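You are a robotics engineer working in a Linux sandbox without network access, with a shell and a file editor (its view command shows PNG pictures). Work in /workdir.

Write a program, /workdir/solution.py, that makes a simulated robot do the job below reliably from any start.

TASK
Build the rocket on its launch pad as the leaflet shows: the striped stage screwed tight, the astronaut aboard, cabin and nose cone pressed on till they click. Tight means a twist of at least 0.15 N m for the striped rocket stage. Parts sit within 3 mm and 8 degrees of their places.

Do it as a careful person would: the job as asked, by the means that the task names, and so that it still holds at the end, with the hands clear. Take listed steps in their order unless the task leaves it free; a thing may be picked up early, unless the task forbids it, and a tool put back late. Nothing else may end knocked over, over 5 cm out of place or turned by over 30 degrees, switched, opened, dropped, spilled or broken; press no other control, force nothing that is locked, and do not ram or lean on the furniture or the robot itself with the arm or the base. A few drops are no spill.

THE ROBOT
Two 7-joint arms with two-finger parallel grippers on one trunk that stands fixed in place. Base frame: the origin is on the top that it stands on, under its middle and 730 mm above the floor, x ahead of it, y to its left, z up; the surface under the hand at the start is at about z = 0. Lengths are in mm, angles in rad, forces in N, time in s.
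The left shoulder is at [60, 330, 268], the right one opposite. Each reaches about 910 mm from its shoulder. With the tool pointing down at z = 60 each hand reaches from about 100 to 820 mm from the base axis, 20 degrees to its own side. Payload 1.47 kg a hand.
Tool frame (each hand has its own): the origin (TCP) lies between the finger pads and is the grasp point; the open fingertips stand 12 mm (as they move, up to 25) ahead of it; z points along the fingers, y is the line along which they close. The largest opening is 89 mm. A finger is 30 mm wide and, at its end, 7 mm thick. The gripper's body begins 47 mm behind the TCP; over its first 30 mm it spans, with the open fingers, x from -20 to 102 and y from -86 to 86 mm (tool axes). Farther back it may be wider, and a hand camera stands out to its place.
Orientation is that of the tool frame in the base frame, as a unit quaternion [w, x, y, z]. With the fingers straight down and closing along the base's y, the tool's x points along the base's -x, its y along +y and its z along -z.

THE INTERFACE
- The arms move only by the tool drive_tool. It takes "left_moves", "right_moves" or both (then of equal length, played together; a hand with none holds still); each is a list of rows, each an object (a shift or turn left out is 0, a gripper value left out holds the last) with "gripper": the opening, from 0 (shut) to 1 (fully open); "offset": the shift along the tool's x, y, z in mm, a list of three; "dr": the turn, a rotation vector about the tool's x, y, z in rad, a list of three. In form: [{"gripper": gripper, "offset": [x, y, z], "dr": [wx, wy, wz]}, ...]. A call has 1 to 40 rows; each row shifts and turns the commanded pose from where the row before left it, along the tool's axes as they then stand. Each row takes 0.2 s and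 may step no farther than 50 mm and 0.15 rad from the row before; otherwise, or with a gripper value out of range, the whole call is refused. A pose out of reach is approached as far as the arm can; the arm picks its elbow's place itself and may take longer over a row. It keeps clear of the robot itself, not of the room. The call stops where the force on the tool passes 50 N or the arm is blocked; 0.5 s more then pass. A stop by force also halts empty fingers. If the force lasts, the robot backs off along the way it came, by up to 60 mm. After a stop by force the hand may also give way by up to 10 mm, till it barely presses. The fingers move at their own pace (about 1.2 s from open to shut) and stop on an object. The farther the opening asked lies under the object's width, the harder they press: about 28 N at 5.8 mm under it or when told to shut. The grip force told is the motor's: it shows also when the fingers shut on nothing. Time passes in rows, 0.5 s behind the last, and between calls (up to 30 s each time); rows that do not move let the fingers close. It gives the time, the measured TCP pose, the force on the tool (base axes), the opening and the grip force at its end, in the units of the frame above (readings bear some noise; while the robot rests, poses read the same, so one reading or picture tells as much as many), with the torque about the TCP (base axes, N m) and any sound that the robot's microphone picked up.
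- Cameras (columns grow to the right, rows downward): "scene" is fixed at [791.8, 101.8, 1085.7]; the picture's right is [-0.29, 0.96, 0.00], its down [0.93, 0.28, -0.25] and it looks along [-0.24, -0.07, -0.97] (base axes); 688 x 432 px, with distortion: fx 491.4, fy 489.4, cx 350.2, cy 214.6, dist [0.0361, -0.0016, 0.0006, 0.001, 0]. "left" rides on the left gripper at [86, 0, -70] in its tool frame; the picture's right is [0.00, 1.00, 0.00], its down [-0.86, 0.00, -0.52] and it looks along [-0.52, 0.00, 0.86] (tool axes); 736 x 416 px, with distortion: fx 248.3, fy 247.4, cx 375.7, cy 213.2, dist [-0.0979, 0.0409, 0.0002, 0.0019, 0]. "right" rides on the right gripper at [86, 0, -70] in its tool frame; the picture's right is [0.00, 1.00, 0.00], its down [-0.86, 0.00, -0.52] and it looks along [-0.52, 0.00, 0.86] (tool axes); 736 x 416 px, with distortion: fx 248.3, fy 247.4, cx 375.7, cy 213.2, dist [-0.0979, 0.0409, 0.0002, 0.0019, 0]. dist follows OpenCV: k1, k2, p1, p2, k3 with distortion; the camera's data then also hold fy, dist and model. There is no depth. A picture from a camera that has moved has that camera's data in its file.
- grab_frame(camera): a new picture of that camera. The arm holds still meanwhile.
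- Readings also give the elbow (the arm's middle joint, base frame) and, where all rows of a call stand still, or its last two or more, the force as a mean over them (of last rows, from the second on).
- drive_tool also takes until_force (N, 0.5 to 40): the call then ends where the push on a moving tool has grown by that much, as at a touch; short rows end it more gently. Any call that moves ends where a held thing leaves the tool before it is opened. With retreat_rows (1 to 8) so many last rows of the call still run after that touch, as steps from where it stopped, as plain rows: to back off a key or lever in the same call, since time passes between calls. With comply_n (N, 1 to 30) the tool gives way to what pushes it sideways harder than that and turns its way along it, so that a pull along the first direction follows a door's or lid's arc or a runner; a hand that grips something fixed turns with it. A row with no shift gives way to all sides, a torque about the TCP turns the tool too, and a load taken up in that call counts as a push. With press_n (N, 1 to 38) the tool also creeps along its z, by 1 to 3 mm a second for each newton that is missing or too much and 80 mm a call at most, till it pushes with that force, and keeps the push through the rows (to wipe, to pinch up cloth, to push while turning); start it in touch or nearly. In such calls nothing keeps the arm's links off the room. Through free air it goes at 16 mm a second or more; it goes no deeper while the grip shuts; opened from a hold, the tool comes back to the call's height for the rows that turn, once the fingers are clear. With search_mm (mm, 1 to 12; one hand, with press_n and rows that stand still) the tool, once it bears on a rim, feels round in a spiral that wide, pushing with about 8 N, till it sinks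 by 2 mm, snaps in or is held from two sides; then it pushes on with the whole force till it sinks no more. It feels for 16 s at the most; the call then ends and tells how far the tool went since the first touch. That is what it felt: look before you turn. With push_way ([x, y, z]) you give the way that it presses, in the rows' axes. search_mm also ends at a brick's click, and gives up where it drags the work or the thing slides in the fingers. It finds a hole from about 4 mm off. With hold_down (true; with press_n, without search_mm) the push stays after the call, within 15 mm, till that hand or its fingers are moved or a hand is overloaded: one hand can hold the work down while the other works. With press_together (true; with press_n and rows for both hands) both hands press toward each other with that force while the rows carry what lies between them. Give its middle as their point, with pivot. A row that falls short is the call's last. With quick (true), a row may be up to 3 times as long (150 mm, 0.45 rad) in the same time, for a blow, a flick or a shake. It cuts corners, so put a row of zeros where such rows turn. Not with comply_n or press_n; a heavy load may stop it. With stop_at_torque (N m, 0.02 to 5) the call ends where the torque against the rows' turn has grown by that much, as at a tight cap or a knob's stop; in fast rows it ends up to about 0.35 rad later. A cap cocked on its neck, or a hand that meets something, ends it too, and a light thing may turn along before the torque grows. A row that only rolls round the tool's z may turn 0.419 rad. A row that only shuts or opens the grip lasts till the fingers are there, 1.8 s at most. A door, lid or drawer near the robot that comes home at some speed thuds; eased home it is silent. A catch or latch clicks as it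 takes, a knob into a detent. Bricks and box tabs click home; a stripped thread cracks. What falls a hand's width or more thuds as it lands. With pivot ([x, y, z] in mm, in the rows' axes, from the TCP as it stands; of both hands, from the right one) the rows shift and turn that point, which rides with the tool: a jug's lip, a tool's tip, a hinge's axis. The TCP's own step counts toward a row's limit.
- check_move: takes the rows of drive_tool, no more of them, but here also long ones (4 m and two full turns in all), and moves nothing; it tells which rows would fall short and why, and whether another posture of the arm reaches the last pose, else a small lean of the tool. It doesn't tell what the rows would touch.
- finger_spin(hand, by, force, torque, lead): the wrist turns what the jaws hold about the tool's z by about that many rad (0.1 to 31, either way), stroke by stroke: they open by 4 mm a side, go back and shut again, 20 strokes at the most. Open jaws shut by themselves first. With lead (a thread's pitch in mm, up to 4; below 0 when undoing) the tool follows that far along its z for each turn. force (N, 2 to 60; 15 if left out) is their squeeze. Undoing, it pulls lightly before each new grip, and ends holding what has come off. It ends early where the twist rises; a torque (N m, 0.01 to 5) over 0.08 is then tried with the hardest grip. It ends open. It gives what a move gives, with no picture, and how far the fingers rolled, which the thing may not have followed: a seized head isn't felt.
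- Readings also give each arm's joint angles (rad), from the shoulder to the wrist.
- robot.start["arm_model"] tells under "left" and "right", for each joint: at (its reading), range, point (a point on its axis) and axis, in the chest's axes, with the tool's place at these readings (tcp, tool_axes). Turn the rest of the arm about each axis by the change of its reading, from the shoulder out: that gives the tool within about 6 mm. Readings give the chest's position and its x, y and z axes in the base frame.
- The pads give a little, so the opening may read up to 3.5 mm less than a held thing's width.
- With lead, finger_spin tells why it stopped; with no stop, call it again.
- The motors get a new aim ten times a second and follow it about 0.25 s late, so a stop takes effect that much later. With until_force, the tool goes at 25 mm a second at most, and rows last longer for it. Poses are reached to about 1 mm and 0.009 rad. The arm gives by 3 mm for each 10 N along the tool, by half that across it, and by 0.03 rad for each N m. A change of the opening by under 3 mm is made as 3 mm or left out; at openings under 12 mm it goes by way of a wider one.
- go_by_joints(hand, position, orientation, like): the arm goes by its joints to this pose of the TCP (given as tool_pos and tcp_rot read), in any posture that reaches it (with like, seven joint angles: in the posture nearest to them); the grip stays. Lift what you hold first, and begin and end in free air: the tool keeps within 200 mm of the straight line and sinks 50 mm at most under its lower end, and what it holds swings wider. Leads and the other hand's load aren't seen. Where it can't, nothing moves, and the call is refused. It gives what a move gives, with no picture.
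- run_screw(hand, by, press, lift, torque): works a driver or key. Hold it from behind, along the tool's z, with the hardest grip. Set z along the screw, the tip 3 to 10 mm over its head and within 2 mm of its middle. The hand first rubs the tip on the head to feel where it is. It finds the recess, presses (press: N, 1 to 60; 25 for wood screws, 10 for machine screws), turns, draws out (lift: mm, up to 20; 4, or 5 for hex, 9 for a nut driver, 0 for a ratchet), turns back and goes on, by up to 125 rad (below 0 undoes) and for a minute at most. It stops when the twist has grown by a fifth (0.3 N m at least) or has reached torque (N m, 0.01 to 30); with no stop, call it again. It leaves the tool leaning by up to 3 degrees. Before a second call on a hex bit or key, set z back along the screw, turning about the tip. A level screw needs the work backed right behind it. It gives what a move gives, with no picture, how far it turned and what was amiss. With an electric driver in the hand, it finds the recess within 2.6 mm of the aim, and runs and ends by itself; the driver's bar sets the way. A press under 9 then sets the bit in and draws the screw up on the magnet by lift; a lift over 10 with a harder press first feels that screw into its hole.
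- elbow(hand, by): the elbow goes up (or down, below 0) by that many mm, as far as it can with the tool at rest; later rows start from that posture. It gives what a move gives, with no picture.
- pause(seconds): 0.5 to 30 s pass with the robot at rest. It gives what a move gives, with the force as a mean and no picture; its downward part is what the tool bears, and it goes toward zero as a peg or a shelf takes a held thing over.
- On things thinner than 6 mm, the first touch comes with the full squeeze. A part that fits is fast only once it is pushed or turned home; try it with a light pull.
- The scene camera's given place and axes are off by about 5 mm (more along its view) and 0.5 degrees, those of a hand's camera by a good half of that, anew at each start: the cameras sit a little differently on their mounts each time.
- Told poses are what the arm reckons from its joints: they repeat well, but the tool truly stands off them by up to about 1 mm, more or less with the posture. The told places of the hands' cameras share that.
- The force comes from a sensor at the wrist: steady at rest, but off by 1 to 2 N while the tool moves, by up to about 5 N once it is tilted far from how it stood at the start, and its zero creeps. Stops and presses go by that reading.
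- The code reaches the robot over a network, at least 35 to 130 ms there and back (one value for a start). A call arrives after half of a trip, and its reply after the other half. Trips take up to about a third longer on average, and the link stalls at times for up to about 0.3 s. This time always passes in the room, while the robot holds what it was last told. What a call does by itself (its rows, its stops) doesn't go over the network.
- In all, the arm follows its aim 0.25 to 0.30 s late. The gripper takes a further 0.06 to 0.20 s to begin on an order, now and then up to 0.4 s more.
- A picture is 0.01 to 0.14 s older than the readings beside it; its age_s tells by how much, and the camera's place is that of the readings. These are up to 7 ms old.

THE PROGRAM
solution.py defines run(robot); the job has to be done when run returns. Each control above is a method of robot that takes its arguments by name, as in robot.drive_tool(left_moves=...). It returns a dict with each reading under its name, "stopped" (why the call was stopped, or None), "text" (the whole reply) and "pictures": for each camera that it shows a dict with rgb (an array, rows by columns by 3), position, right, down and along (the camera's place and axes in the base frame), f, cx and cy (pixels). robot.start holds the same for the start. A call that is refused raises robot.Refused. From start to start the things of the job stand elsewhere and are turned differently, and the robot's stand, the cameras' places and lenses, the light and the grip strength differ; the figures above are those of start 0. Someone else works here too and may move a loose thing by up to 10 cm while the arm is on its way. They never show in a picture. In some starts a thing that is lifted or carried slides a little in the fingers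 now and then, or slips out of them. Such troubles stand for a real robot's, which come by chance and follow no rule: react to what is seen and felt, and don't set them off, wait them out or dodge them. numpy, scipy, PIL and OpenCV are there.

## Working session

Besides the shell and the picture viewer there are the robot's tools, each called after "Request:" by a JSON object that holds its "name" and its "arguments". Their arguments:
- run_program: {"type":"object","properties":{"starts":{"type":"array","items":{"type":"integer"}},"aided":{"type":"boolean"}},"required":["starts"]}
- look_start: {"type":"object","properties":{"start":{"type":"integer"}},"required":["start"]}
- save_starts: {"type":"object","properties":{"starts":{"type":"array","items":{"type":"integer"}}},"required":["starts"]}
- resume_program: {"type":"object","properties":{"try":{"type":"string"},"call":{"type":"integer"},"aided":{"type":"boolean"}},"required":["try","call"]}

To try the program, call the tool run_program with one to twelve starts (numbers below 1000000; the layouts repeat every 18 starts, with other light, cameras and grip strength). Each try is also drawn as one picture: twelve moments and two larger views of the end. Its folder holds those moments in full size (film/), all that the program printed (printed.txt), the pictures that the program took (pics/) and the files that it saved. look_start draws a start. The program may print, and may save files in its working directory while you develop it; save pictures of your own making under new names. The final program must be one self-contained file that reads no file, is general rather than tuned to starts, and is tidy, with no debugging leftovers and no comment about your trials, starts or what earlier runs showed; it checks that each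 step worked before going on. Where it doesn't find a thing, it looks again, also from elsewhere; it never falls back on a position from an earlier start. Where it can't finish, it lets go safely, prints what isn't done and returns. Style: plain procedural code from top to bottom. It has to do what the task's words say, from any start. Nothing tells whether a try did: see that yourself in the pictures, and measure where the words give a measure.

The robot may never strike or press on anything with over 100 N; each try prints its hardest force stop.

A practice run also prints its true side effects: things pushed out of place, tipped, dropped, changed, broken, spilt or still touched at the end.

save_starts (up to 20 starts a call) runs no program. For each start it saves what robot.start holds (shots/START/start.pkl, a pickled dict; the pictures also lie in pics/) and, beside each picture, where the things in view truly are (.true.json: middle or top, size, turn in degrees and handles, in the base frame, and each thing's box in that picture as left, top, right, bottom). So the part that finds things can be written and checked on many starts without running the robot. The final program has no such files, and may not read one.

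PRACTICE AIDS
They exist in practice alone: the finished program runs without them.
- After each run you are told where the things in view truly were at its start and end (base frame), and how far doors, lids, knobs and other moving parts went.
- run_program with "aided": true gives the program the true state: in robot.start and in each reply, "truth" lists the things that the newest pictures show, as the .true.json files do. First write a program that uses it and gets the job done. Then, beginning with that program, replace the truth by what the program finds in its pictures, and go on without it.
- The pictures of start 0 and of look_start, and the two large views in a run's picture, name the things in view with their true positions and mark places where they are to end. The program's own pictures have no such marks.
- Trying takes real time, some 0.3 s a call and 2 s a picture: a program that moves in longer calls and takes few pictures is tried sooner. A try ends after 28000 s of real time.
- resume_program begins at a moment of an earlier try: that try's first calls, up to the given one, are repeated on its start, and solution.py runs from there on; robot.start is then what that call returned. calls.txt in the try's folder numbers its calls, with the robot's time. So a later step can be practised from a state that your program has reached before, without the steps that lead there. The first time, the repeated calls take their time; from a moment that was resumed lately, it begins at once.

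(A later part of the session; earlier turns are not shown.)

```bash
cd /workdir; cat src/f_look.py src/g_find.py
```

```text
# ------------------------------------------------------------------------------------- looking

def pose_of(name):
    return STATE["things"][name]["pose"]


def middle_of(name):
    return carry(pose_of(name), STATE["things"][name]["shape"]["middle"])


def note(name, pose):
    STATE["things"].setdefault(name, dict(kind=kind_of(name), shape=SHAPES[kind_of(name)]))["pose"] = pose


def solids(but=(), near=None, within=400):
    """The things that may hide something, as hidden() takes them."""
    return [(thing["shape"], thing["pose"], 0.5) for name, thing in STATE["things"].items()
            if name not in but and (near is None or np.linalg.norm(middle_of(name) - near) < within + thing["shape"]["radius"])]


def sight_fingers(views):
    """Finds roughly how the hands' cameras sit on their mounts, from where the open fingers show dark."""
    steps = np.arange(-9, 9.1, 0.6)
    shifts = np.array(list(itertools.product(steps, steps, 1.3 * steps[::3])))
    for hand in HANDS:
        own = [view for view in views if view["camera"] == hand]
        STATE["mount error"][hand] = np.eye(4)
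        if own:
            image, tool = np.mean([view["rgb"].mean(2) for view in own], 0), own[0]["tool"]
            points = carry(tool, FINGER_POINTS) - (shifts @ own[0]["told"][:3, :3].T)[:, None]
            outside, inside = (sample(image, project(own[0], points + way * FINGER_OUTWARD @ tool[:3, :3].T)) for way in (0.7, -0.7))
            STATE["mount error"][hand] = shift(*shifts[(outside - inside).sum(1).argmax()])


def calibrate(names, views, reaches):
    """Finds how the cameras sit on their mounts, from the open fingers and from flat-standing things
    in their views, along with the places of those things."""
    cameras = sorted({view["camera"] for view in views})
    slack = np.concatenate([[20, 20, 0.7, 0.002, 0.002, 0.5]] * len(names) + [[4, 4, 4, 0.008, 0.008, 0.008]] * len(cameras) + [[0.3] * 3] * len(views))
    gone = np.zeros(len(slack))
    for reach in reaches:
        rows, values = [np.diag(1 / slack)], [-gone / slack]
        for (k, view), (n, name) in itertools.product(enumerate(views), enumerate(names)):
            eye, origin = camera_pose(view), pose_of(name)[:3, 3]
            mount, own = 6 * (len(names) + cameras.index(view["camera"])), 6 * (len(names) + len(cameras)) + 3 * k
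            points, tangents = seen_outline(view, SHAPES[name], pose_of(name), solids([name], origin, 250))
            block, value = edge_rows(view, points + gone[own:own + 3], tangents, reach, origin)
            along, about = block[:, :3], block[:, 3:] + np.cross(origin - eye[:3, 3], block[:, :3])
            row = np.zeros((len(block), len(slack)))
            row[:, 6 * n:6 * n + 6], row[:, own:own + 3] = block, along
            row[:, mount:mount + 6] = -np.hstack([along @ eye[:3, :3], about @ eye[:3, :3]])
            rows.append(row)
            values.append(value)
        for view in (view for view in views if view["camera"] in HANDS):
            eye, mount = camera_pose(view), 6 * (len(names) + cameras.index(view["camera"]))
            block, value = edge_rows(view, carry(view["tool"], FINGER_POINTS), FINGER_TANGENTS @ view["tool"][:3, :3].T, min(reach, 3), eye[:3, 3])
            row = np.zeros((len(block), len(slack)))
            row[:, mount:mount + 6] = -block @ np.kron(np.eye(2), eye[:3, :3])
            rows.append(row)
            values.append(value)
        step = np.linalg.lstsq(np.vstack(rows), np.concatenate(values), rcond=None)[0]
        gone += step
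        steps = step[:6 * (len(names) + len(cameras))].reshape(-1, 6)
        for name, own in zip(names, steps):
            STATE["things"][name]["pose"] = moved(pose_of(name), own, pose_of(name)[:3, 3])
        for camera, own in zip(cameras, steps[len(names):]):
            STATE["mount error"][camera] = STATE["mount error"][camera] @ frame(own[:3], turn(own[3:]))


def visit(hand, choices, least=15):
    """Goes to the easiest of some tool poses. Gives its index, or None if none can be reached."""
    targets, costs = postures(hand, choices, load=load_of(hand), least=least)
    costs += 0.15 * np.abs(targets - joint_angles(hand)).max(1)
    for k in np.argsort(costs)[:5]:
        if np.isfinite(costs[k]) and plan_travel(hand, choices[k], targets[k]):
            travel(hand, choices[k], targets[k])
            return k
    return None


def park(hand):
    """Takes a hand out of the other's way."""
    side = 1 if hand == "left" else -1
    if side * STATE["aim"][hand][1, 3] < 400 or STATE["aim"][hand][2, 3] < 280:
        visit(hand, [pointing_down((x, side * y, z), np.pi + side * 0.3) for x in (340, 400) for y in (430, 480) for z in (320, 380)])


def nearest_hands(point):
    return sorted(HANDS, key=lambda hand: np.linalg.norm(STATE["chest"] + STATE["arms"][hand]["point"][0] - point))


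def look_round(hand, point, stations):
    """Views of a point from stations, each given as its turn from the hand's own side, distance and pitch."""
    facing, views = heading(STATE["chest"] + STATE["arms"][hand]["point"][0] - point), []
    for turned, distance, pitch in stations:
        if visit(hand, [looking_at(point, distance + more, facing + turned * factor, pitch + lean)
                        for more in (0, 45) for factor in (0.75, 1.25) for lean in (-0.15, 0.15)]) is not None:
            views.append(snap(hand))
    return views


# ------------------------------------------------------------------------------------- finding

# The ranges of each paint's warmth (red over blue), tint (green over both) and lightness, as
# logarithms of their ratios to the table's, and of the share of print around it.
PAINTS = {
    "red": dict(warmth=(0.4, 9), tint=(-9, -0.12)),
    "orange": dict(warmth=(0.55, 9), tint=(-0.14, 0.2)),
    "wood": dict(warmth=(0.25, 0.7), tint=(0.0, 0.2)),
    "yellow": dict(warmth=(0.015, 0.9), lightness=(-0.1, 9)),
    "blue": dict(warmth=(-9, -0.4)),
    "glass": dict(warmth=(-9, -0.21)),
    "slate": dict(warmth=(-0.28, -0.115), lightness=(-9, 0.1)),
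    "grey": dict(warmth=(-0.14, -0.035), lightness=(-0.1, 0.35)),
    "steel": dict(warmth=(-0.2, -0.035)),
    "white": dict(warmth=(-0.2, 0.1), lightness=(0.17, 9)),
    "black": dict(lightness=(-9, -0.6)),
    "paper": dict(warmth=(-0.07, 0.12), print=(0.5, 9)),
}

# For each kind of thing: the leans of its axis in which it can rest, the turn about that axis that
# leaves it as it was (0 for any), and the paint that it is first noticed by.
LOOKS = {
    "leaflet": ((0,), 2 * np.pi, "paper"),
    "fin board": ((0,), 2 * np.pi, "slate"),
    "hull board": ((0,), np.pi, "slate"),
    "pad": ((0,), np.pi / 2, "grey"),
    "nozzle": ((0, 1.97, np.pi), 0, "black"),
    "tail": ((0, 1.57, np.pi), np.pi / 2, "white"),
    "fin": ((0, 1.57, -1.57), 2 * np.pi, "red"),
    "ring": ((0, 1.57), 0, "blue"),
    "stage": ((0, 1.57, np.pi), 0, "white"),
    "cabin": ((0, 1.57, np.pi), 0, "blue"),
    "astronaut": ((0, 1.57), 0, "orange"),
    "nose": ((0, 1.85), 0, "red"),
}
FURNITURE = ("leaflet", "fin board", "hull board", "pad")


def cover(view, mask, points):
    """Blacks out in a mask what the hull of some points covers."""
    points = points[carry(inverse(camera_pose(view)), points)[:, 2] > 12]
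    if len(points) > 2:
        cv2.fillConvexPoly(mask, cv2.convexHull(np.clip(project(view, points), -3000, 3000).astype(np.int32)), 0)


def mask_robot(view):
    """Notes which pixels show no arm at all, and which at least not the arm of the other hand."""
    directions = unit([d for d in itertools.product((-1, 0, 1), repeat=3) if any(d)])
    mask = np.ones(view["rgb"].shape[:2], np.float32)
    if view["camera"] in HANDS:
        mask[-40:, 130:-110] = 0
    for hand in sorted(HANDS, key=lambda hand: hand == view["camera"]):
        view["unobstructed"] = mask.copy() if hand == view["camera"] else mask
        (centres,), radii = arm_balls(hand, joint_angles(hand)[None], finger_gap(hand))
        for centre, radius in zip(centres, radii):
            if np.linalg.norm(centre - view["told"][:3, 3]) > radius + 25:
                cover(view, mask, centre + (radius + 2) * directions)
    view["free"] = mask


def gauge_table(views):
    """Notes the table's colour as each camera shows it."""
    grid = np.array(list(itertools.product(range(200, 660, 12), range(-600, 600, 12), [0.0])))
    for camera in {view["camera"] for view in views}:
        colours = []
        for view in (view for view in views if view["camera"] == camera):
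            pixels = project(view, grid)
            colours.append(np.log(sample(view["rgb"], pixels)[:, 0] + 4)[in_picture(view, pixels) & (sample(view["free"], pixels)[:, 0] == 1)])
        colours = np.vstack(colours)
        warmth = colours[:, 0] - colours[:, 2]
        usual = max(warmth[::20], key=lambda value: (np.abs(warmth - value) < 0.02).sum())
        STATE["table"][camera] = np.median(colours[np.abs(warmth - usual) < 0.03], 0)


def in_range(values, low, high, blur):
    return (np.tanh((values - low) / (blur + 0.15 * abs(low))) - np.tanh((values - high) / (blur + 0.15 * abs(high)))) / 2


def paint_map(view, paint):
    """How well each pixel fits a paint, from 0 to 1."""
    if "colours" not in view:
        logs = (np.log(view["rgb"] + 4) - STATE["table"][view["camera"]]).astype(np.float32)
        warmth, bright = logs[..., 0] - logs[..., 2], logs.max(2)
        slate = in_range(warmth, *PAINTS["slate"]["warmth"], 0.012)
        ground = (slate + in_range(warmth, -0.035, 0.035, 0.012)) * view["free"] * (bright > -0.9) + 1e-4
        total, weight = (cv2.blur(cv2.blur(image.astype(np.float32), (91, 91)), (91, 91)) for image in (ground * (bright + 0.25 * slate), ground))
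        ink = (cv2.morphologyEx(bright, cv2.MORPH_BLACKHAT, np.ones((5, 5))) > 0.08) & (bright > -0.7)
        view["colours"] = dict(warmth=warmth, tint=logs[..., 1] - logs[..., ::2].mean(2),
                               print=cv2.blur(cv2.morphologyEx(ink.astype(np.float32), cv2.MORPH_CLOSE, np.ones((37, 37))), (7, 7)),
                               lightness=bright - total / weight + np.clip(view["rgb"].min(2) - 215, 0, 30) / 200)
    if paint not in view:
        view[paint] = np.prod([in_range(view["colours"][key], *limits, 0.04 if key == "lightness" else 0.012)
                               for key, limits in PAINTS[paint].items()], 0).astype(np.float32)
    return view[paint]


def unexplained(view, names):
    """A mask of the pixels that neither the robot nor a known thing takes, save for the named ones and the flat ones."""
    mask = view["free"].copy()
    for name, thing in STATE["things"].items():
        if name not in names and name not in FURNITURE[1:]:
            for piece in thing["shape"]["pieces"]:
                cover(view, mask, carry(thing["pose"], piece["corners"]))
    mask[[0, -1]] = mask[:, [0, -1]] = 0
    return mask


def view_weight(view, points):
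    return (view["focal"][0] / np.maximum(np.linalg.norm(points - view["told"][:3, 3], axis=-1), 200)) ** 2


def paint_scores(shape, poses, views, maps):
    """How much of the right paint the shape would cover in each pose, less the wrong paint."""
    some = slice(240)
    points = shape["spots"][some] @ poses[:, :3, :3].transpose(0, 2, 1) + poses[:, None, :3, 3]
    normals = shape["normals"][some] @ poses[:, :3, :3].transpose(0, 2, 1)
    total = np.zeros(len(poses))
    for view, images in zip(views, maps):
        pixels = project(view, points)
        areas = np.maximum((normals * unit(view["told"][:3, 3] - points)).sum(2), 0) * view_weight(view, poses[:1, :3, 3])
        for paint, image in images.items():
            own = shape["paints"][some] == paint
            if own.any():
                values = sample(image, pixels[:, own])
                if paint == "white":
                    values = np.maximum(values, -np.clip(normals[:, own, 2], 0.3, 1))
                total += (values * areas[:, own]).sum(1)
    return total


def likely_places(kind, views, maps, middle, within):
    """The places where a patch of the shape's main paint and size is seen."""
    shape, paint = SHAPES[kind], LOOKS[kind][2]
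    pitch = shape["radius"] / 8
    steps = np.arange(-within - 3 * shape["radius"], within + 3 * shape["radius"], pitch)
    grid = np.stack(np.meshgrid(middle[0] + steps, middle[1] + steps, 6 + 0.8 * shape["spots"][shape["paints"] == paint, 2].mean()), -1)[:, :, 0]
    heat, weight = 0, 0.1
    for view, images in zip(views, maps):
        values, share = sample(images[paint], project(view, grid)), view_weight(view, grid)
        heat, weight = heat + share * np.maximum(values, 0), weight + share * np.abs(values)
    heat = cv2.GaussianBlur(heat / weight, (0, 0), 2.5)
    heat -= np.max([cv2.morphologyEx(heat, cv2.MORPH_OPEN, line.astype(np.uint8)) for line in (np.ones((1, 29)), np.ones((29, 1)), np.eye(21), np.eye(21)[::-1])], 0)
    peaks = (heat == cv2.dilate(heat, np.ones((9, 9)))) & (heat > 0.03) & (np.linalg.norm((grid - middle)[..., :2], axis=2) < within)
    return grid[peaks][np.argsort(-heat[peaks])[:6]]


def nudged(shape, poses, steps, highest):
    """The poses moved by steps (shift and turn), with the shape's lowest point between the table and a height."""
    result = poses.copy()
    result[:, :3, :3] = Rotation.from_rotvec(steps[:, 3:]).as_matrix() @ poses[:, :3, :3]
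    result[:, :3, 3] += steps[:, :3] + (poses - result)[:, :3, :3] @ shape["middle"]
    lowest = (result[:, 2, :3] @ shape["corners"].T).min(1) + result[:, 2, 3]
    result[:, 2, 3] += np.clip(lowest, 0, highest) - lowest
    return result


def rough_poses(kind, place, views, maps):
    """Nudges every resting pose of a thing at a place toward more of the right paint. Gives scores
    and poses, the best first."""
    shape, (leans, period, _), loose = SHAPES[kind], LOOKS[kind], kind not in FURNITURE
    poses = np.array([shift(*place) @ spin(angle) @ spin(lean, X) @ shift(*-shape["middle"]) for lean in leans
                      for angle in np.arange(0, 2 * np.pi if abs(np.sin(lean)) > 0.1 else max(period, 0.1), np.pi / 6)])
    poses = nudged(shape, poses, np.zeros((len(poses), 6)), 6 * loose)
    ways = np.diag([0.2 * shape["radius"], 0.2 * shape["radius"], 4, 0.13, 0.13, 0.2])[[0, 1, 5, 2, 3, 4][:6 if loose else 3]]
    for scale, count in ((1, 36), (1, 12), (0.7, 8), (0.5, 6), (0.35, 6), (0.25, 5), (0.15, 5), (0.08, 5)):
        steps = np.vstack([np.zeros(6), scale * ways, -scale * ways])
        scores = paint_scores(shape, nudged(shape, np.repeat(poses, len(steps), 0), np.tile(steps, (len(poses), 1)), 12 * loose), views, maps)
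        here, ahead, back = np.split(scores.reshape(len(poses), -1), [1, 1 + len(ways)], 1)
        shares = np.clip((ahead - back) / np.maximum(4 * here - 2 * (ahead + back), 1e-3), -1, 1)
        poses, scores = nudged(shape, poses, scale * shares @ ways, 12 * loose), scores.reshape(len(poses), -1).max(1)
        axes, kept = poses[:, :3, 2] + poses[:, :3, 0] * (period > 2), []
        for k in np.argsort(-scores):
            if all(angle_between(axes[k], axes[other]) > 0.25 for other in kept):
                kept.append(k)
        poses, scores = poses[kept[:count]], scores[kept[:count]]
    return list(zip(scores, poses))


def judge(shape, pose, views, others=()):
    """The evidence for a shape in a pose: all that its edges gather, and the share of its edges and
    paint that the pictures bear out."""
    edges, paints, areas = [], [], []
    for view in views:
        _, distance, clearness = match_edges(view, *seen_outline(view, shape, pose, others), 2)
        edges += list(clearness * np.exp(-(distance / 1.2) ** 2))
        eye, points = camera_pose(view)[:3, 3], carry(pose, shape["spots"])
        facing, pixels = (shape["normals"] @ pose[:3, :3].T * unit(eye - points)).sum(1), project(view, points)
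        seen = (facing > 0.2) & in_picture(view, pixels)
        seen[seen] = ~hidden(points[seen], eye, view["blockers"] + [(shape, pose, 0.6), *others])
        for paint in set(shape["paints"][seen]):
            own = seen & (shape["paints"] == paint)
            paints += list(sample(paint_map(view, paint), pixels[own])[:, 0])
            areas += list(facing[own] * view_weight(view, points[own]))
    painted = np.dot(paints, areas) / (np.sum(areas) + 1)
    return (np.sum(edges) - 0.2 * len(edges)) * painted, np.sum(edges) / (len(edges) + 10) * painted


def sharpen(kind, pose, views, others):
    """Fits a kind of thing to the edges, from a rough pose. Gives the evidence, the share borne out and the pose."""
    shape = SHAPES[kind]
    slack = (20, 20, 0.3, 0.002, 0.002, 0.3) if kind in FURNITURE else (10, 10, 10, 0.3, 0.3, 0.5)
    close = max(view_weight(view, pose[:3, 3]) for view in views) > 1
    pose = fit(shape, pose, views, (12, 8, 5, 3, 2)[0 if kind in FURNITURE else 2 - close:], slack, others=others)
    if LOOKS[kind][1] == np.pi / 2:
        pose = max((pose @ spin(angle) for angle in np.arange(9) * np.pi / 18), key=lambda pose: judge(shape, pose, views, others)[0])
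        pose = fit(shape, pose, views, (3, 2), slack, others=others)
    return (*judge(shape, pose, views, others), pose)


def sightings(name, views, masks, middle, within, others):
    """The best pose of a thing at each place where it may be, with the share of it that is borne out."""
    kind = kind_of(name)
    shape = SHAPES[kind]
    maps = [{paint: (2 * paint_map(view, paint) - 1) * mask for paint in set(shape["paints"])} for view, mask in zip(views, masks)]
    rough = sorted((rough_poses(kind, place, views, maps) for place in likely_places(kind, views, maps, middle, within)), key=lambda poses: -poses[0][0])
    groups = [[pose for score, pose in poses if score > max(0.6 * poses[0][0], 0.15 * rough[0][0][0], 0)] for poses in rough[:4]]
    if name in STATE["things"] and np.linalg.norm(middle_of(name) - middle) < within:
        groups.append([pose_of(name)])
    result = []
    for poses in filter(None, groups):
        place = carry(poses[0], shape["middle"])
        nearby = [solid for solid in others if np.linalg.norm(carry(solid[1], solid[0]["middle"]) - place) < solid[0]["radius"] + shape["radius"] + 100]
        best = sorted(views, key=lambda view: -view_weight(view, place) * sample(view["free"], project(view, carry(poses[0], shape["spots"]))).mean()
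                      * in_picture(view, project(view, place)))[:3 + 2 * (kind in FURNITURE)]
        result.append(max((sharpen(kind, pose, best, nearby) for pose in poses), key=lambda entry: entry[0]))
    return result


def search(names, views, middle, within):
    """Looks for things within a distance of a place. Gives for those found how much is borne out, and the pose."""
    masks, others = [unexplained(view, names) for view in views], solids(names)
    places, found = [], {}
    for row, name in enumerate(names):
        shape = SHAPES[kind_of(name)]
        for _, share, pose in sorted(sightings(name, views, masks, middle, within, others), key=lambda entry: -entry[0]):
            place = carry(pose, shape["middle"])
            column = next((k for k, other in enumerate(places) if np.linalg.norm(other - place) < 0.7 * shape["radius"]), len(places))
            places += [place] * (column == len(places))
            doubted = any(name == other and np.linalg.norm(place - spot) < 20 for other, spot in STATE["not there"])
            found.setdefault((row, column), (share * (0.5 if doubted and within > 150 else 1), pose))
    gains = [[np.log1p(found.get((row, column), (0,))[0] / 0.05) for column in range(len(places))] for row in range(len(names))]
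    return {names[row]: found[row, column] for row, column in zip(*linear_sum_assignment(gains, maximize=True)) if (row, column) in found}
```

```bash
cd /workdir; cat src/h_locate.py src/i_grasp.py
```

```text
# ------------------------------------------------------------------------------------ locating

TABLE_MIDDLE = np.array([420.0, 0.0, 0.0])
LOOK_ALIKES = (("nozzle",), ("stage", "tail"), ("cabin", "ring"), ("nose",), ("astronaut",))

# Rounds of places that each hand looks at, on its own side of the table: x, y and the camera's heading.
LOOKOUTS = (((540, 20, 2.6), (330, 230, -1.57), (520, 340, 3.14)),
            ((680, 160, 3.14), (470, 520, -2.4), (200, 150, -0.6), (470, 200, 1.9)))
CLOSE = ((1.1, 175, 0.1), (-1.1, 175, 0.1))
WIDE = ((0.9, 330, 0.2), (-1.3, 330, 0.2))
ALL_ROUND = ((-1.7, 260, 0.1), (-0.9, 200, 0.35), (0, 215, -0.15), (0.9, 260, 0.4), (1.7, 215, 0.0))


def overview(lookouts):
    """Views of the whole table."""
    views = []
    for hand, side in zip(HANDS, (1, -1)):
        park(other_hand(hand))
        for x, y, yaw in lookouts:
            if visit(hand, [looking_at((x, side * y, 0), distance, side * yaw, 0.33) for distance in (450, 480)]) is not None:
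                views.append(snap(hand))
    park("right")
    return views + [snap("scene")]


def find(names, views, middle, within, least=0.1):
    """Notes the places of the named things that the views show clearly enough. Gives their names."""
    found = {name: pose for name, (share, pose) in search(names, views, middle, within).items() if share > least}
    for name, pose in found.items():
        note(name, pose)
    return list(found)


def survey():
    """Finds the leaflet, the boards, the pad and the parts, and how the cameras sit on their mounts."""
    note("stand", np.eye(4))
    for hand in HANDS:
        drive(hand, shift(z=max(0, 350 - STATE["aim"][hand][2, 3])) @ STATE["aim"][hand])
    views = []
    for lookouts in LOOKOUTS:
        views += overview(lookouts)
        sight_fingers(views)
        gauge_table(views)
        if len([name for names in (FURNITURE[:1], FURNITURE[1:3], FURNITURE[3:]) for name in find(names, views, TABLE_MIDDLE, 680)]) == len(FURNITURE):
            break
    if "pad" not in STATE["things"]:
        raise Trouble("the launch pad is not to be seen")
    boards = [name for name in FURNITURE[1:3] if name in STATE["things"]]
    for board in boards:
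        hand = nearest_hands(middle_of(board))[0]
        views += look_round(hand, middle_of(board), [(0, 380, 0.25)])
        park(hand)
    calibrate(boards + ["pad"], views, (8, 5, 3, 2, 1.5))
    if "fin board" in boards:
        for k, name in enumerate(FINS):
            note(name, pose_of("fin board") @ shift(-84.6, 50 * k - 65, 13))
    for names in LOOK_ALIKES:
        find(names, views, TABLE_MIDDLE, 680)
    study_pad()


def study_pad():
    """Measures the pad, and with it the cameras, from close by and all round."""
    for _ in range(3):
        middle, views = middle_of("pad"), []
        for hand in HANDS:
            park(other_hand(hand))
            views += look_round(hand, middle - 12 * Z, ALL_ROUND)
        if views and find(["pad"], views, middle, 140) and min(judge(SHAPES["pad"], pose_of("pad"), [view])[1] for view in views) > 0.05:
            calibrate(["pad"], views, (5, 3, 2, 2, 1.5, 1.5))
            return
        find(["pad"], overview(LOOKOUTS[0]), TABLE_MIDDLE, 680)
    raise Trouble("the launch pad could not be measured")


def refit(name, views, slack=(20, 20, 20, 0.5, 0.5, 0.5), axes=np.eye(3), reaches=(5, 3, 2, 1.5)):
    """Moves a thing onto its edges in the views. Gives the share of it that they bear out."""
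    thing, others = STATE["things"][name], solids([name], middle_of(name), 150)
    thing["pose"] = fit(thing["shape"], thing["pose"], views, reaches, slack, axes, others)
    return judge(thing["shape"], thing["pose"], views, others)[1]


def measure(name, views):
    """Fits a loose part closely; one that stands nearly upright stands quite so. Gives the share borne out."""
    share = refit(name, views, reaches=(3, 2, 1.5))
    if name not in FINS and angle_between(pose_of(name)[:3, 2], Z) < 0.05:
        note(name, moved(pose_of(name), np.r_[0, 0, 0, turn_vector(swing(pose_of(name)[:3, 2], Z))], middle_of(name)))
        share = refit(name, views, (5, 5, 5, 0.001, 0.001, 0.3), reaches=(2, 1.5))
    return share


def locate(name, attempt):
    """Finds a loose part, looking ever wider till close views bear it out. Gives the hand that looked and its views."""
    kin = [other for group in (*LOOK_ALIKES, (name,) * (name in FINS)) if name in group for other in group if other not in STATE["rocket"]]
    for hand in HANDS:
        set_gap(hand, FULL_GAP)
    last = middle_of(name) * [1, 1, 0] if name in STATE["things"] else None
    if last is not None and STATE["things"][name].pop("fallen", False):
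        del STATE["things"][name]
    for lookouts in (None, WIDE, *LOOKOUTS):
        if lookouts is WIDE and last is not None:
            hand = nearest_hands(last)[0]
            park(other_hand(hand))
            find([name], look_round(hand, last, WIDE) + [snap("scene")], last, 260)
        elif lookouts in LOOKOUTS:
            find(kin, overview(lookouts), TABLE_MIDDLE, 680)
        for _ in range(2):
            if name not in STATE["things"]:
                break
            middle = middle_of(name)
            for hand in nearest_hands(middle)[::-1 if attempt % 3 == 2 else 1]:
                park(other_hand(hand))
                views = look_round(hand, middle, CLOSE)
                if len(views) == len(CLOSE):
                    break
            found = search(kin, views, middle, 130) if views else {}
            for other, (share, pose) in found.items():
                if share > (0.2 if other == name else 0.45):
                    note(other, pose)
            if found.get(name, (0,))[0] <= 0.2:
                STATE["not there"].append((name, middle))
                del STATE["things"][name]
            elif np.linalg.norm(middle_of(name) - middle) < 30:
                measure(name, views)
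                return hand, views
    raise Trouble(f"the {name} is not to be found")


def move_rocket(pose):
    change = pose @ inverse(pose_of("pad"))
    for name in ["pad", *STATE["rocket"]]:
        note(name, change @ pose_of(name))


def track_rocket(views, reaches=(8, 5, 3, 2)):
    """Follows the pad with all that is on it. Tells whether the views bear it out."""
    names = ["pad", *STATE["rocket"]]
    riders = [(STATE["things"][name]["shape"], inverse(pose_of("pad")) @ pose_of(name)) for name in names[1:]]
    others = solids(names, middle_of("pad"), 150)
    pose = fit(SHAPES["pad"], pose_of("pad"), views, reaches, (6, 6, 0.4, 0.001, 0.001, 0.08), others=others, riders=riders)
    group = [(SHAPES["pad"], pose, 0.5)] + [(shape, pose @ offset, 0.5) for shape, offset in riders]
    seen = judge(SHAPES["pad"], pose, views, group[1:] + others)[1] > 0.1
    if seen:
        move_rocket(pose)
    return seen


def find_rocket():
    """Looks for a pad that is no longer where it was, with a free hand."""
    middle = middle_of("pad")
    hand = next(hand for hand in nearest_hands(middle) if not STATE["held"][hand])
    park(other_hand(hand))
    views = look_round(hand, middle, WIDE)
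    masks = [unexplained(view, STATE["rocket"]) for view in views]
    places = sightings("pad", views, masks, middle, 160, [])
    if not places:
        raise Trouble("the launch pad is not to be seen")
    turned = heading(pose_of("pad")[:3, 0])
    move_rocket(shift(*max(places, key=lambda entry: entry[0])[2][:3, 3]) @ spin(turned))
    views = look_round(hand, middle_of("pad"), ((1.1, 280, 0.1), (-1.1, 280, 0.1)))
    if not track_rocket(views, (12, 8, 5, 3, 2, 1.5)):
        raise Trouble("the launch pad could not be measured")
    park(hand)


# ------------------------------------------------------------------------------------ handling

# For each kind of part: its width between the pads; the point that it is put on by and how far the
# fingertips go past that point; and the height on its axis that it is turned over by.
GRIPS = {
    "nozzle": (41.5, (0, 0, 4), 2, 6),
    "tail": (48, (0, 0, 30), 11, 22),
    "fin": (4, (29, 0, 39), 11, None),
    "ring": (52, (0, 0, 5), 3, 5),
    "stage": (48, (0, 0, 36), 12, 30),
    "cabin": (48, (0, 0, 24), 11, 20),
    "astronaut": (16, (0, 0, 37), 6, 19),
    "nose": (55, (0, 0, 13), 8, 12),
}
APPROACH = 45


def grasp_pose(kind, azimuth):
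    """The tool's pose, in the part's frame, that a kind of part is put on with."""
    width, point, bite, _ = GRIPS[kind]
    return pointing_down(point, azimuth) @ shift(z=bite - finger_reach(width))


def turns_of(kind):
    """The turns about its axis that leave a kind of part as it was."""
    return {"fin": np.zeros(1), "tail": np.arange(4) * np.pi / 2}.get(kind, np.arange(16) * np.pi / 8)


def open_grasps(hand, name, grasps, costs):
    """Yields those of some grasps that the hand can make, the easiest first: each one's index and
    cost, the fingers' opening and the posture that the approach starts from."""
    thing = STATE["things"][name]
    width = GRIPS[thing["kind"]][0]
    tools, body = thing["pose"] @ np.array(grasps), np.array([ball for ball in hand_balls(width) if ball[3] > 10])
    fair = np.array([k for k, tool in enumerate(tools) if tool[2, 2] < -0.35 and abs(tool[2, 1]) < 0.4
                     and (depth(thing["shape"], carry(grasps[k], body[:, :3])) + body[:, 3]).max() < 0], int)
    for gap in (width + 16, width + 8)[:2 * bool(len(fair))]:
        joints, effort = postures(hand, tools[fair] @ shift(z=finger_reach(width) - finger_reach(gap)), gap, spare=[name], least=0.3)
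        effort += np.array(costs)[fair] + 6 * np.abs(tools[fair, 2, 1]) + 3 * (1 + tools[fair, 2, 2]) + 3 * (gap < width + 16)
        for k in np.argsort(effort)[:min(12, np.isfinite(effort).sum())]:
            way = straight_way(hand, joints[k], tools[fair[k]] @ shift(z=-APPROACH))
            if way is not None and clearance(hand, way, gap, spare=[name]) > 0.3:
                yield fair[k], effort[k], gap, way[-1]


def plan_mounting(hand, name, seats):
    """The easiest grasp that lets the hand put the part on one of its seats: cost, grasp, opening and posture."""
    kind = kind_of(name)
    azimuths = np.array([0, np.pi]) if kind == "fin" else heading(pose_of(name)[2, :3]) + np.arange(24) * np.pi / 12
    grasps, best = [grasp_pose(kind, azimuth) for azimuth in azimuths], (np.inf,)
    for k, cost, gap, posture in open_grasps(hand, name, grasps, 2.5 * (azimuths > 0) * (kind == "fin")):
        if cost + 0.3 < best[0]:
            cost += postures(hand, [seat @ grasps[k] for seat in seats], GRIPS[kind][0], spare=[name], least=0.3)[1].min()
            best = min(best, (cost, grasps[k], gap, posture), key=lambda plan: plan[0])
    return best


def free_spots(name):
    """The three places on the boards that are farthest from other parts, for each board."""
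    spots = []
    for board, places in (("hull board", itertools.product((-60, 0, 60), (-80, 0, 80))), ("fin board", ((55, -80), (55, 80)))):
        if board in STATE["things"]:
            points = carry(pose_of(board), np.array([(x, y, 12.0) for x, y in places]))
            room = np.min([-depth(thing["shape"], carry(inverse(thing["pose"]), points + 10 * Z))
                           for other, thing in STATE["things"].items() if other not in (name, board)], 0)
            spots += [points[k] for k in np.argsort(-room)[:3] if room[k] > 50]
    return spots


def plan_setting_down(hand, name, grasp):
    """Where to set a part down that is held by a grasp, upright if it can be: the cost and the tool's pose."""
    shape, kind = SHAPES[kind_of(name)], kind_of(name)
    lean, side = angle_between(grasp[:3, 2], -Z), np.sign(grasp[2, 0] + 1e-9)
    steady = 0.7 * np.arctan2(shape["corners"][:, 0].max(), shape["middle"][2])
    spots = sorted(free_spots(name), key=lambda spot: np.linalg.norm(spot - STATE["arms"][hand]["point"][0]))[:3]
    best = np.inf, None
    for left, price in ((0, 0), (steady / 2, 1), (steady, 2), (np.pi / 2, 12)):
        if price < best[0] and abs(lean - left) < 1.2 and left <= lean and spots:
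            tools = [pointing_down(spot, yaw, side * (lean - left)) for spot in spots for yaw in np.arange(8) * np.pi / 4]
            corners = carry(inverse(grasp), shape["corners"]) @ tools[0][2, :3]
            tools = [shift(z=-corners.min()) @ tool for tool in tools]
            costs = postures(hand, tools, GRIPS[kind][0] + 14, spare=[name], least=0.3)[1]
            best = min(best, (price + costs.min(), tools[costs.argmin()]), key=lambda plan: plan[0])
    return best


def plan_turning(hand, name):
    """The easiest grasp that lets the hand set a round part down upright elsewhere: cost, grasp, opening and posture."""
    kind = kind_of(name)
    width, _, _, height = GRIPS[kind]
    up = pose_of(name)[2, :3]
    choices = [(heading(up) + azimuth, lean, lift) for azimuth in (np.arange(12) * np.pi / 6 if abs(up[2]) > 0.8 else (0, np.pi))
               for lean in np.arange(-2.6, 2.61, 0.2 + 0.2 * (abs(up[2]) > 0.8)) for lift in (0, 4, 8)]
    grasps = [shift(*lift * up) @ pointing_down(height * Z, azimuth, lean) @ shift(z=min(width / 3, 11) - finger_reach(width))
              for azimuth, lean, lift in choices]
    best, endings = (np.inf,), {}
    for k, cost, gap, posture in open_grasps(hand, name, grasps, [0.3 * lift + 2 * abs(lean) for _, lean, lift in choices]):
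        if cost < best[0]:
            if choices[k][1:] not in endings:
                endings[choices[k][1:]] = plan_setting_down(hand, name, grasps[k])[0]
            best = min(best, (cost + endings[choices[k][1:]], grasps[k], gap, posture), key=lambda plan: plan[0])
    return best


def look_in_hand(hand):
    """Measures how the part sits in the fingers. Gives the view."""
    view, name = snap(hand), STATE["held"][hand]
    thing, tool = STATE["things"][name], view["tool"]
    expected = thing["pose"] = tool @ thing["in hand"]
    roll = 0.004 if name in FINS else 0.1
    share = refit(name, [view], (8, 0.5, 8, 0.02, 0.3, roll), tool[:3, :3], (8, 5, 3, 2, 1.5))
    corners = thing["shape"]["corners"]
    slid = np.abs(project(view, carry(thing["pose"], corners)) - project(view, carry(expected, corners))).max()
    show(f'in hand, share {share:.2f} slid {slid:.1f}', inverse(tool) @ thing["pose"] @ inverse(thing["in hand"]))  # DEV
    if slid < 4:
        thing["pose"] = expected
        refit(name, [view], (0.3, 0.2, 0.08, 0.004, 0.003, roll), tool[:3, :3], (2.5, 1.5))
    thing["in hand"] = inverse(tool) @ thing["pose"]
    return view


def pick_up(hand, name, views, grasp, gap, posture):
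    """Takes a part by a planned grasp, after a last look, and lifts it."""
    thing = STATE["things"][name]
    set_gap(hand, gap)
    travel(hand, thing["pose"] @ grasp @ shift(z=-APPROACH), posture)
    view, before = snap(hand), thing["pose"]
    measure(name, views + [view])
    share = judge(thing["shape"], thing["pose"], [view], solids([name], middle_of(name), 150))[1]
    show(f'last look, share {share:.2f}', thing["pose"], before)  # DEV
    if share < 0.15:
        raise Trouble(f"the {name} is no longer where it was")
    tare(hand)
    drive(hand, thing["pose"] @ grasp @ shift(z=-30), 20)
    drive(hand, thing["pose"] @ grasp, 4, until_force=6)
    if np.linalg.norm((told_pose(hand) - thing["pose"] @ grasp)[:3, 3]) > 3:
        raise Trouble(f"the fingers met something beside the {name}")
    width = set_gap(hand, 0)
    print('   gripped', name, width, STATE["now"][hand + "_gripper_force"])  # DEV
    if not -3.6 < width - GRIPS[thing["kind"]][0] < 3 or width < 1.5:
        raise Trouble(f"the fingers missed the {name}")
    STATE["held"][hand], thing["in hand"], thing["width"] = name, inverse(grasp), width
    drive(hand, shift(z=35) @ STATE["aim"][hand], 12)
    look_in_hand(hand)


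def back_off(hand):
    """Opens the fingers and draws them back."""
    STATE["held"][hand] = None
    set_gap(hand, max(finger_gap(hand) + 14, 20))
    drive(hand, STATE["aim"][hand] @ shift(z=-APPROACH), 15)


def set_down(hand):
    """Sets the held part down on a free place of a board."""
    name = STATE["held"][hand]
    thing = STATE["things"][name]
    _, goal = plan_setting_down(hand, name, inverse(thing["in hand"]))
    if goal is None:
        raise Trouble(f"no free place for the {name}")
    travel(hand, shift(z=25) @ goal)
    tare(hand)
    drive(hand, shift(z=-8) @ goal, 2.5, until_force=3)
    bear_down(hand, 0, 1)
    back_off(hand)
    axis = thing["pose"][:3, 2]
    if axis[2] > 0.7:
        thing["pose"] = frame(thing["pose"][:3, 3] * [1, 1, 0] + 12 * Z, swing(axis, Z) @ thing["pose"][:3, :3])


def rearrange(hand, name, views):
    """Moves a part that is badly placed for taking to a free place, upright if it can."""
    for hand in (hand, other_hand(hand))[:2 * (name not in FINS)]:
        park(other_hand(hand))
        cost, *plan = plan_turning(hand, name)
        print('   turning cost', hand, cost)  # DEV
        if np.isfinite(cost):
            pick_up(hand, name, views, *plan)
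            set_down(hand)
            return
    raise Trouble(f"no grasp for the {name}")
```

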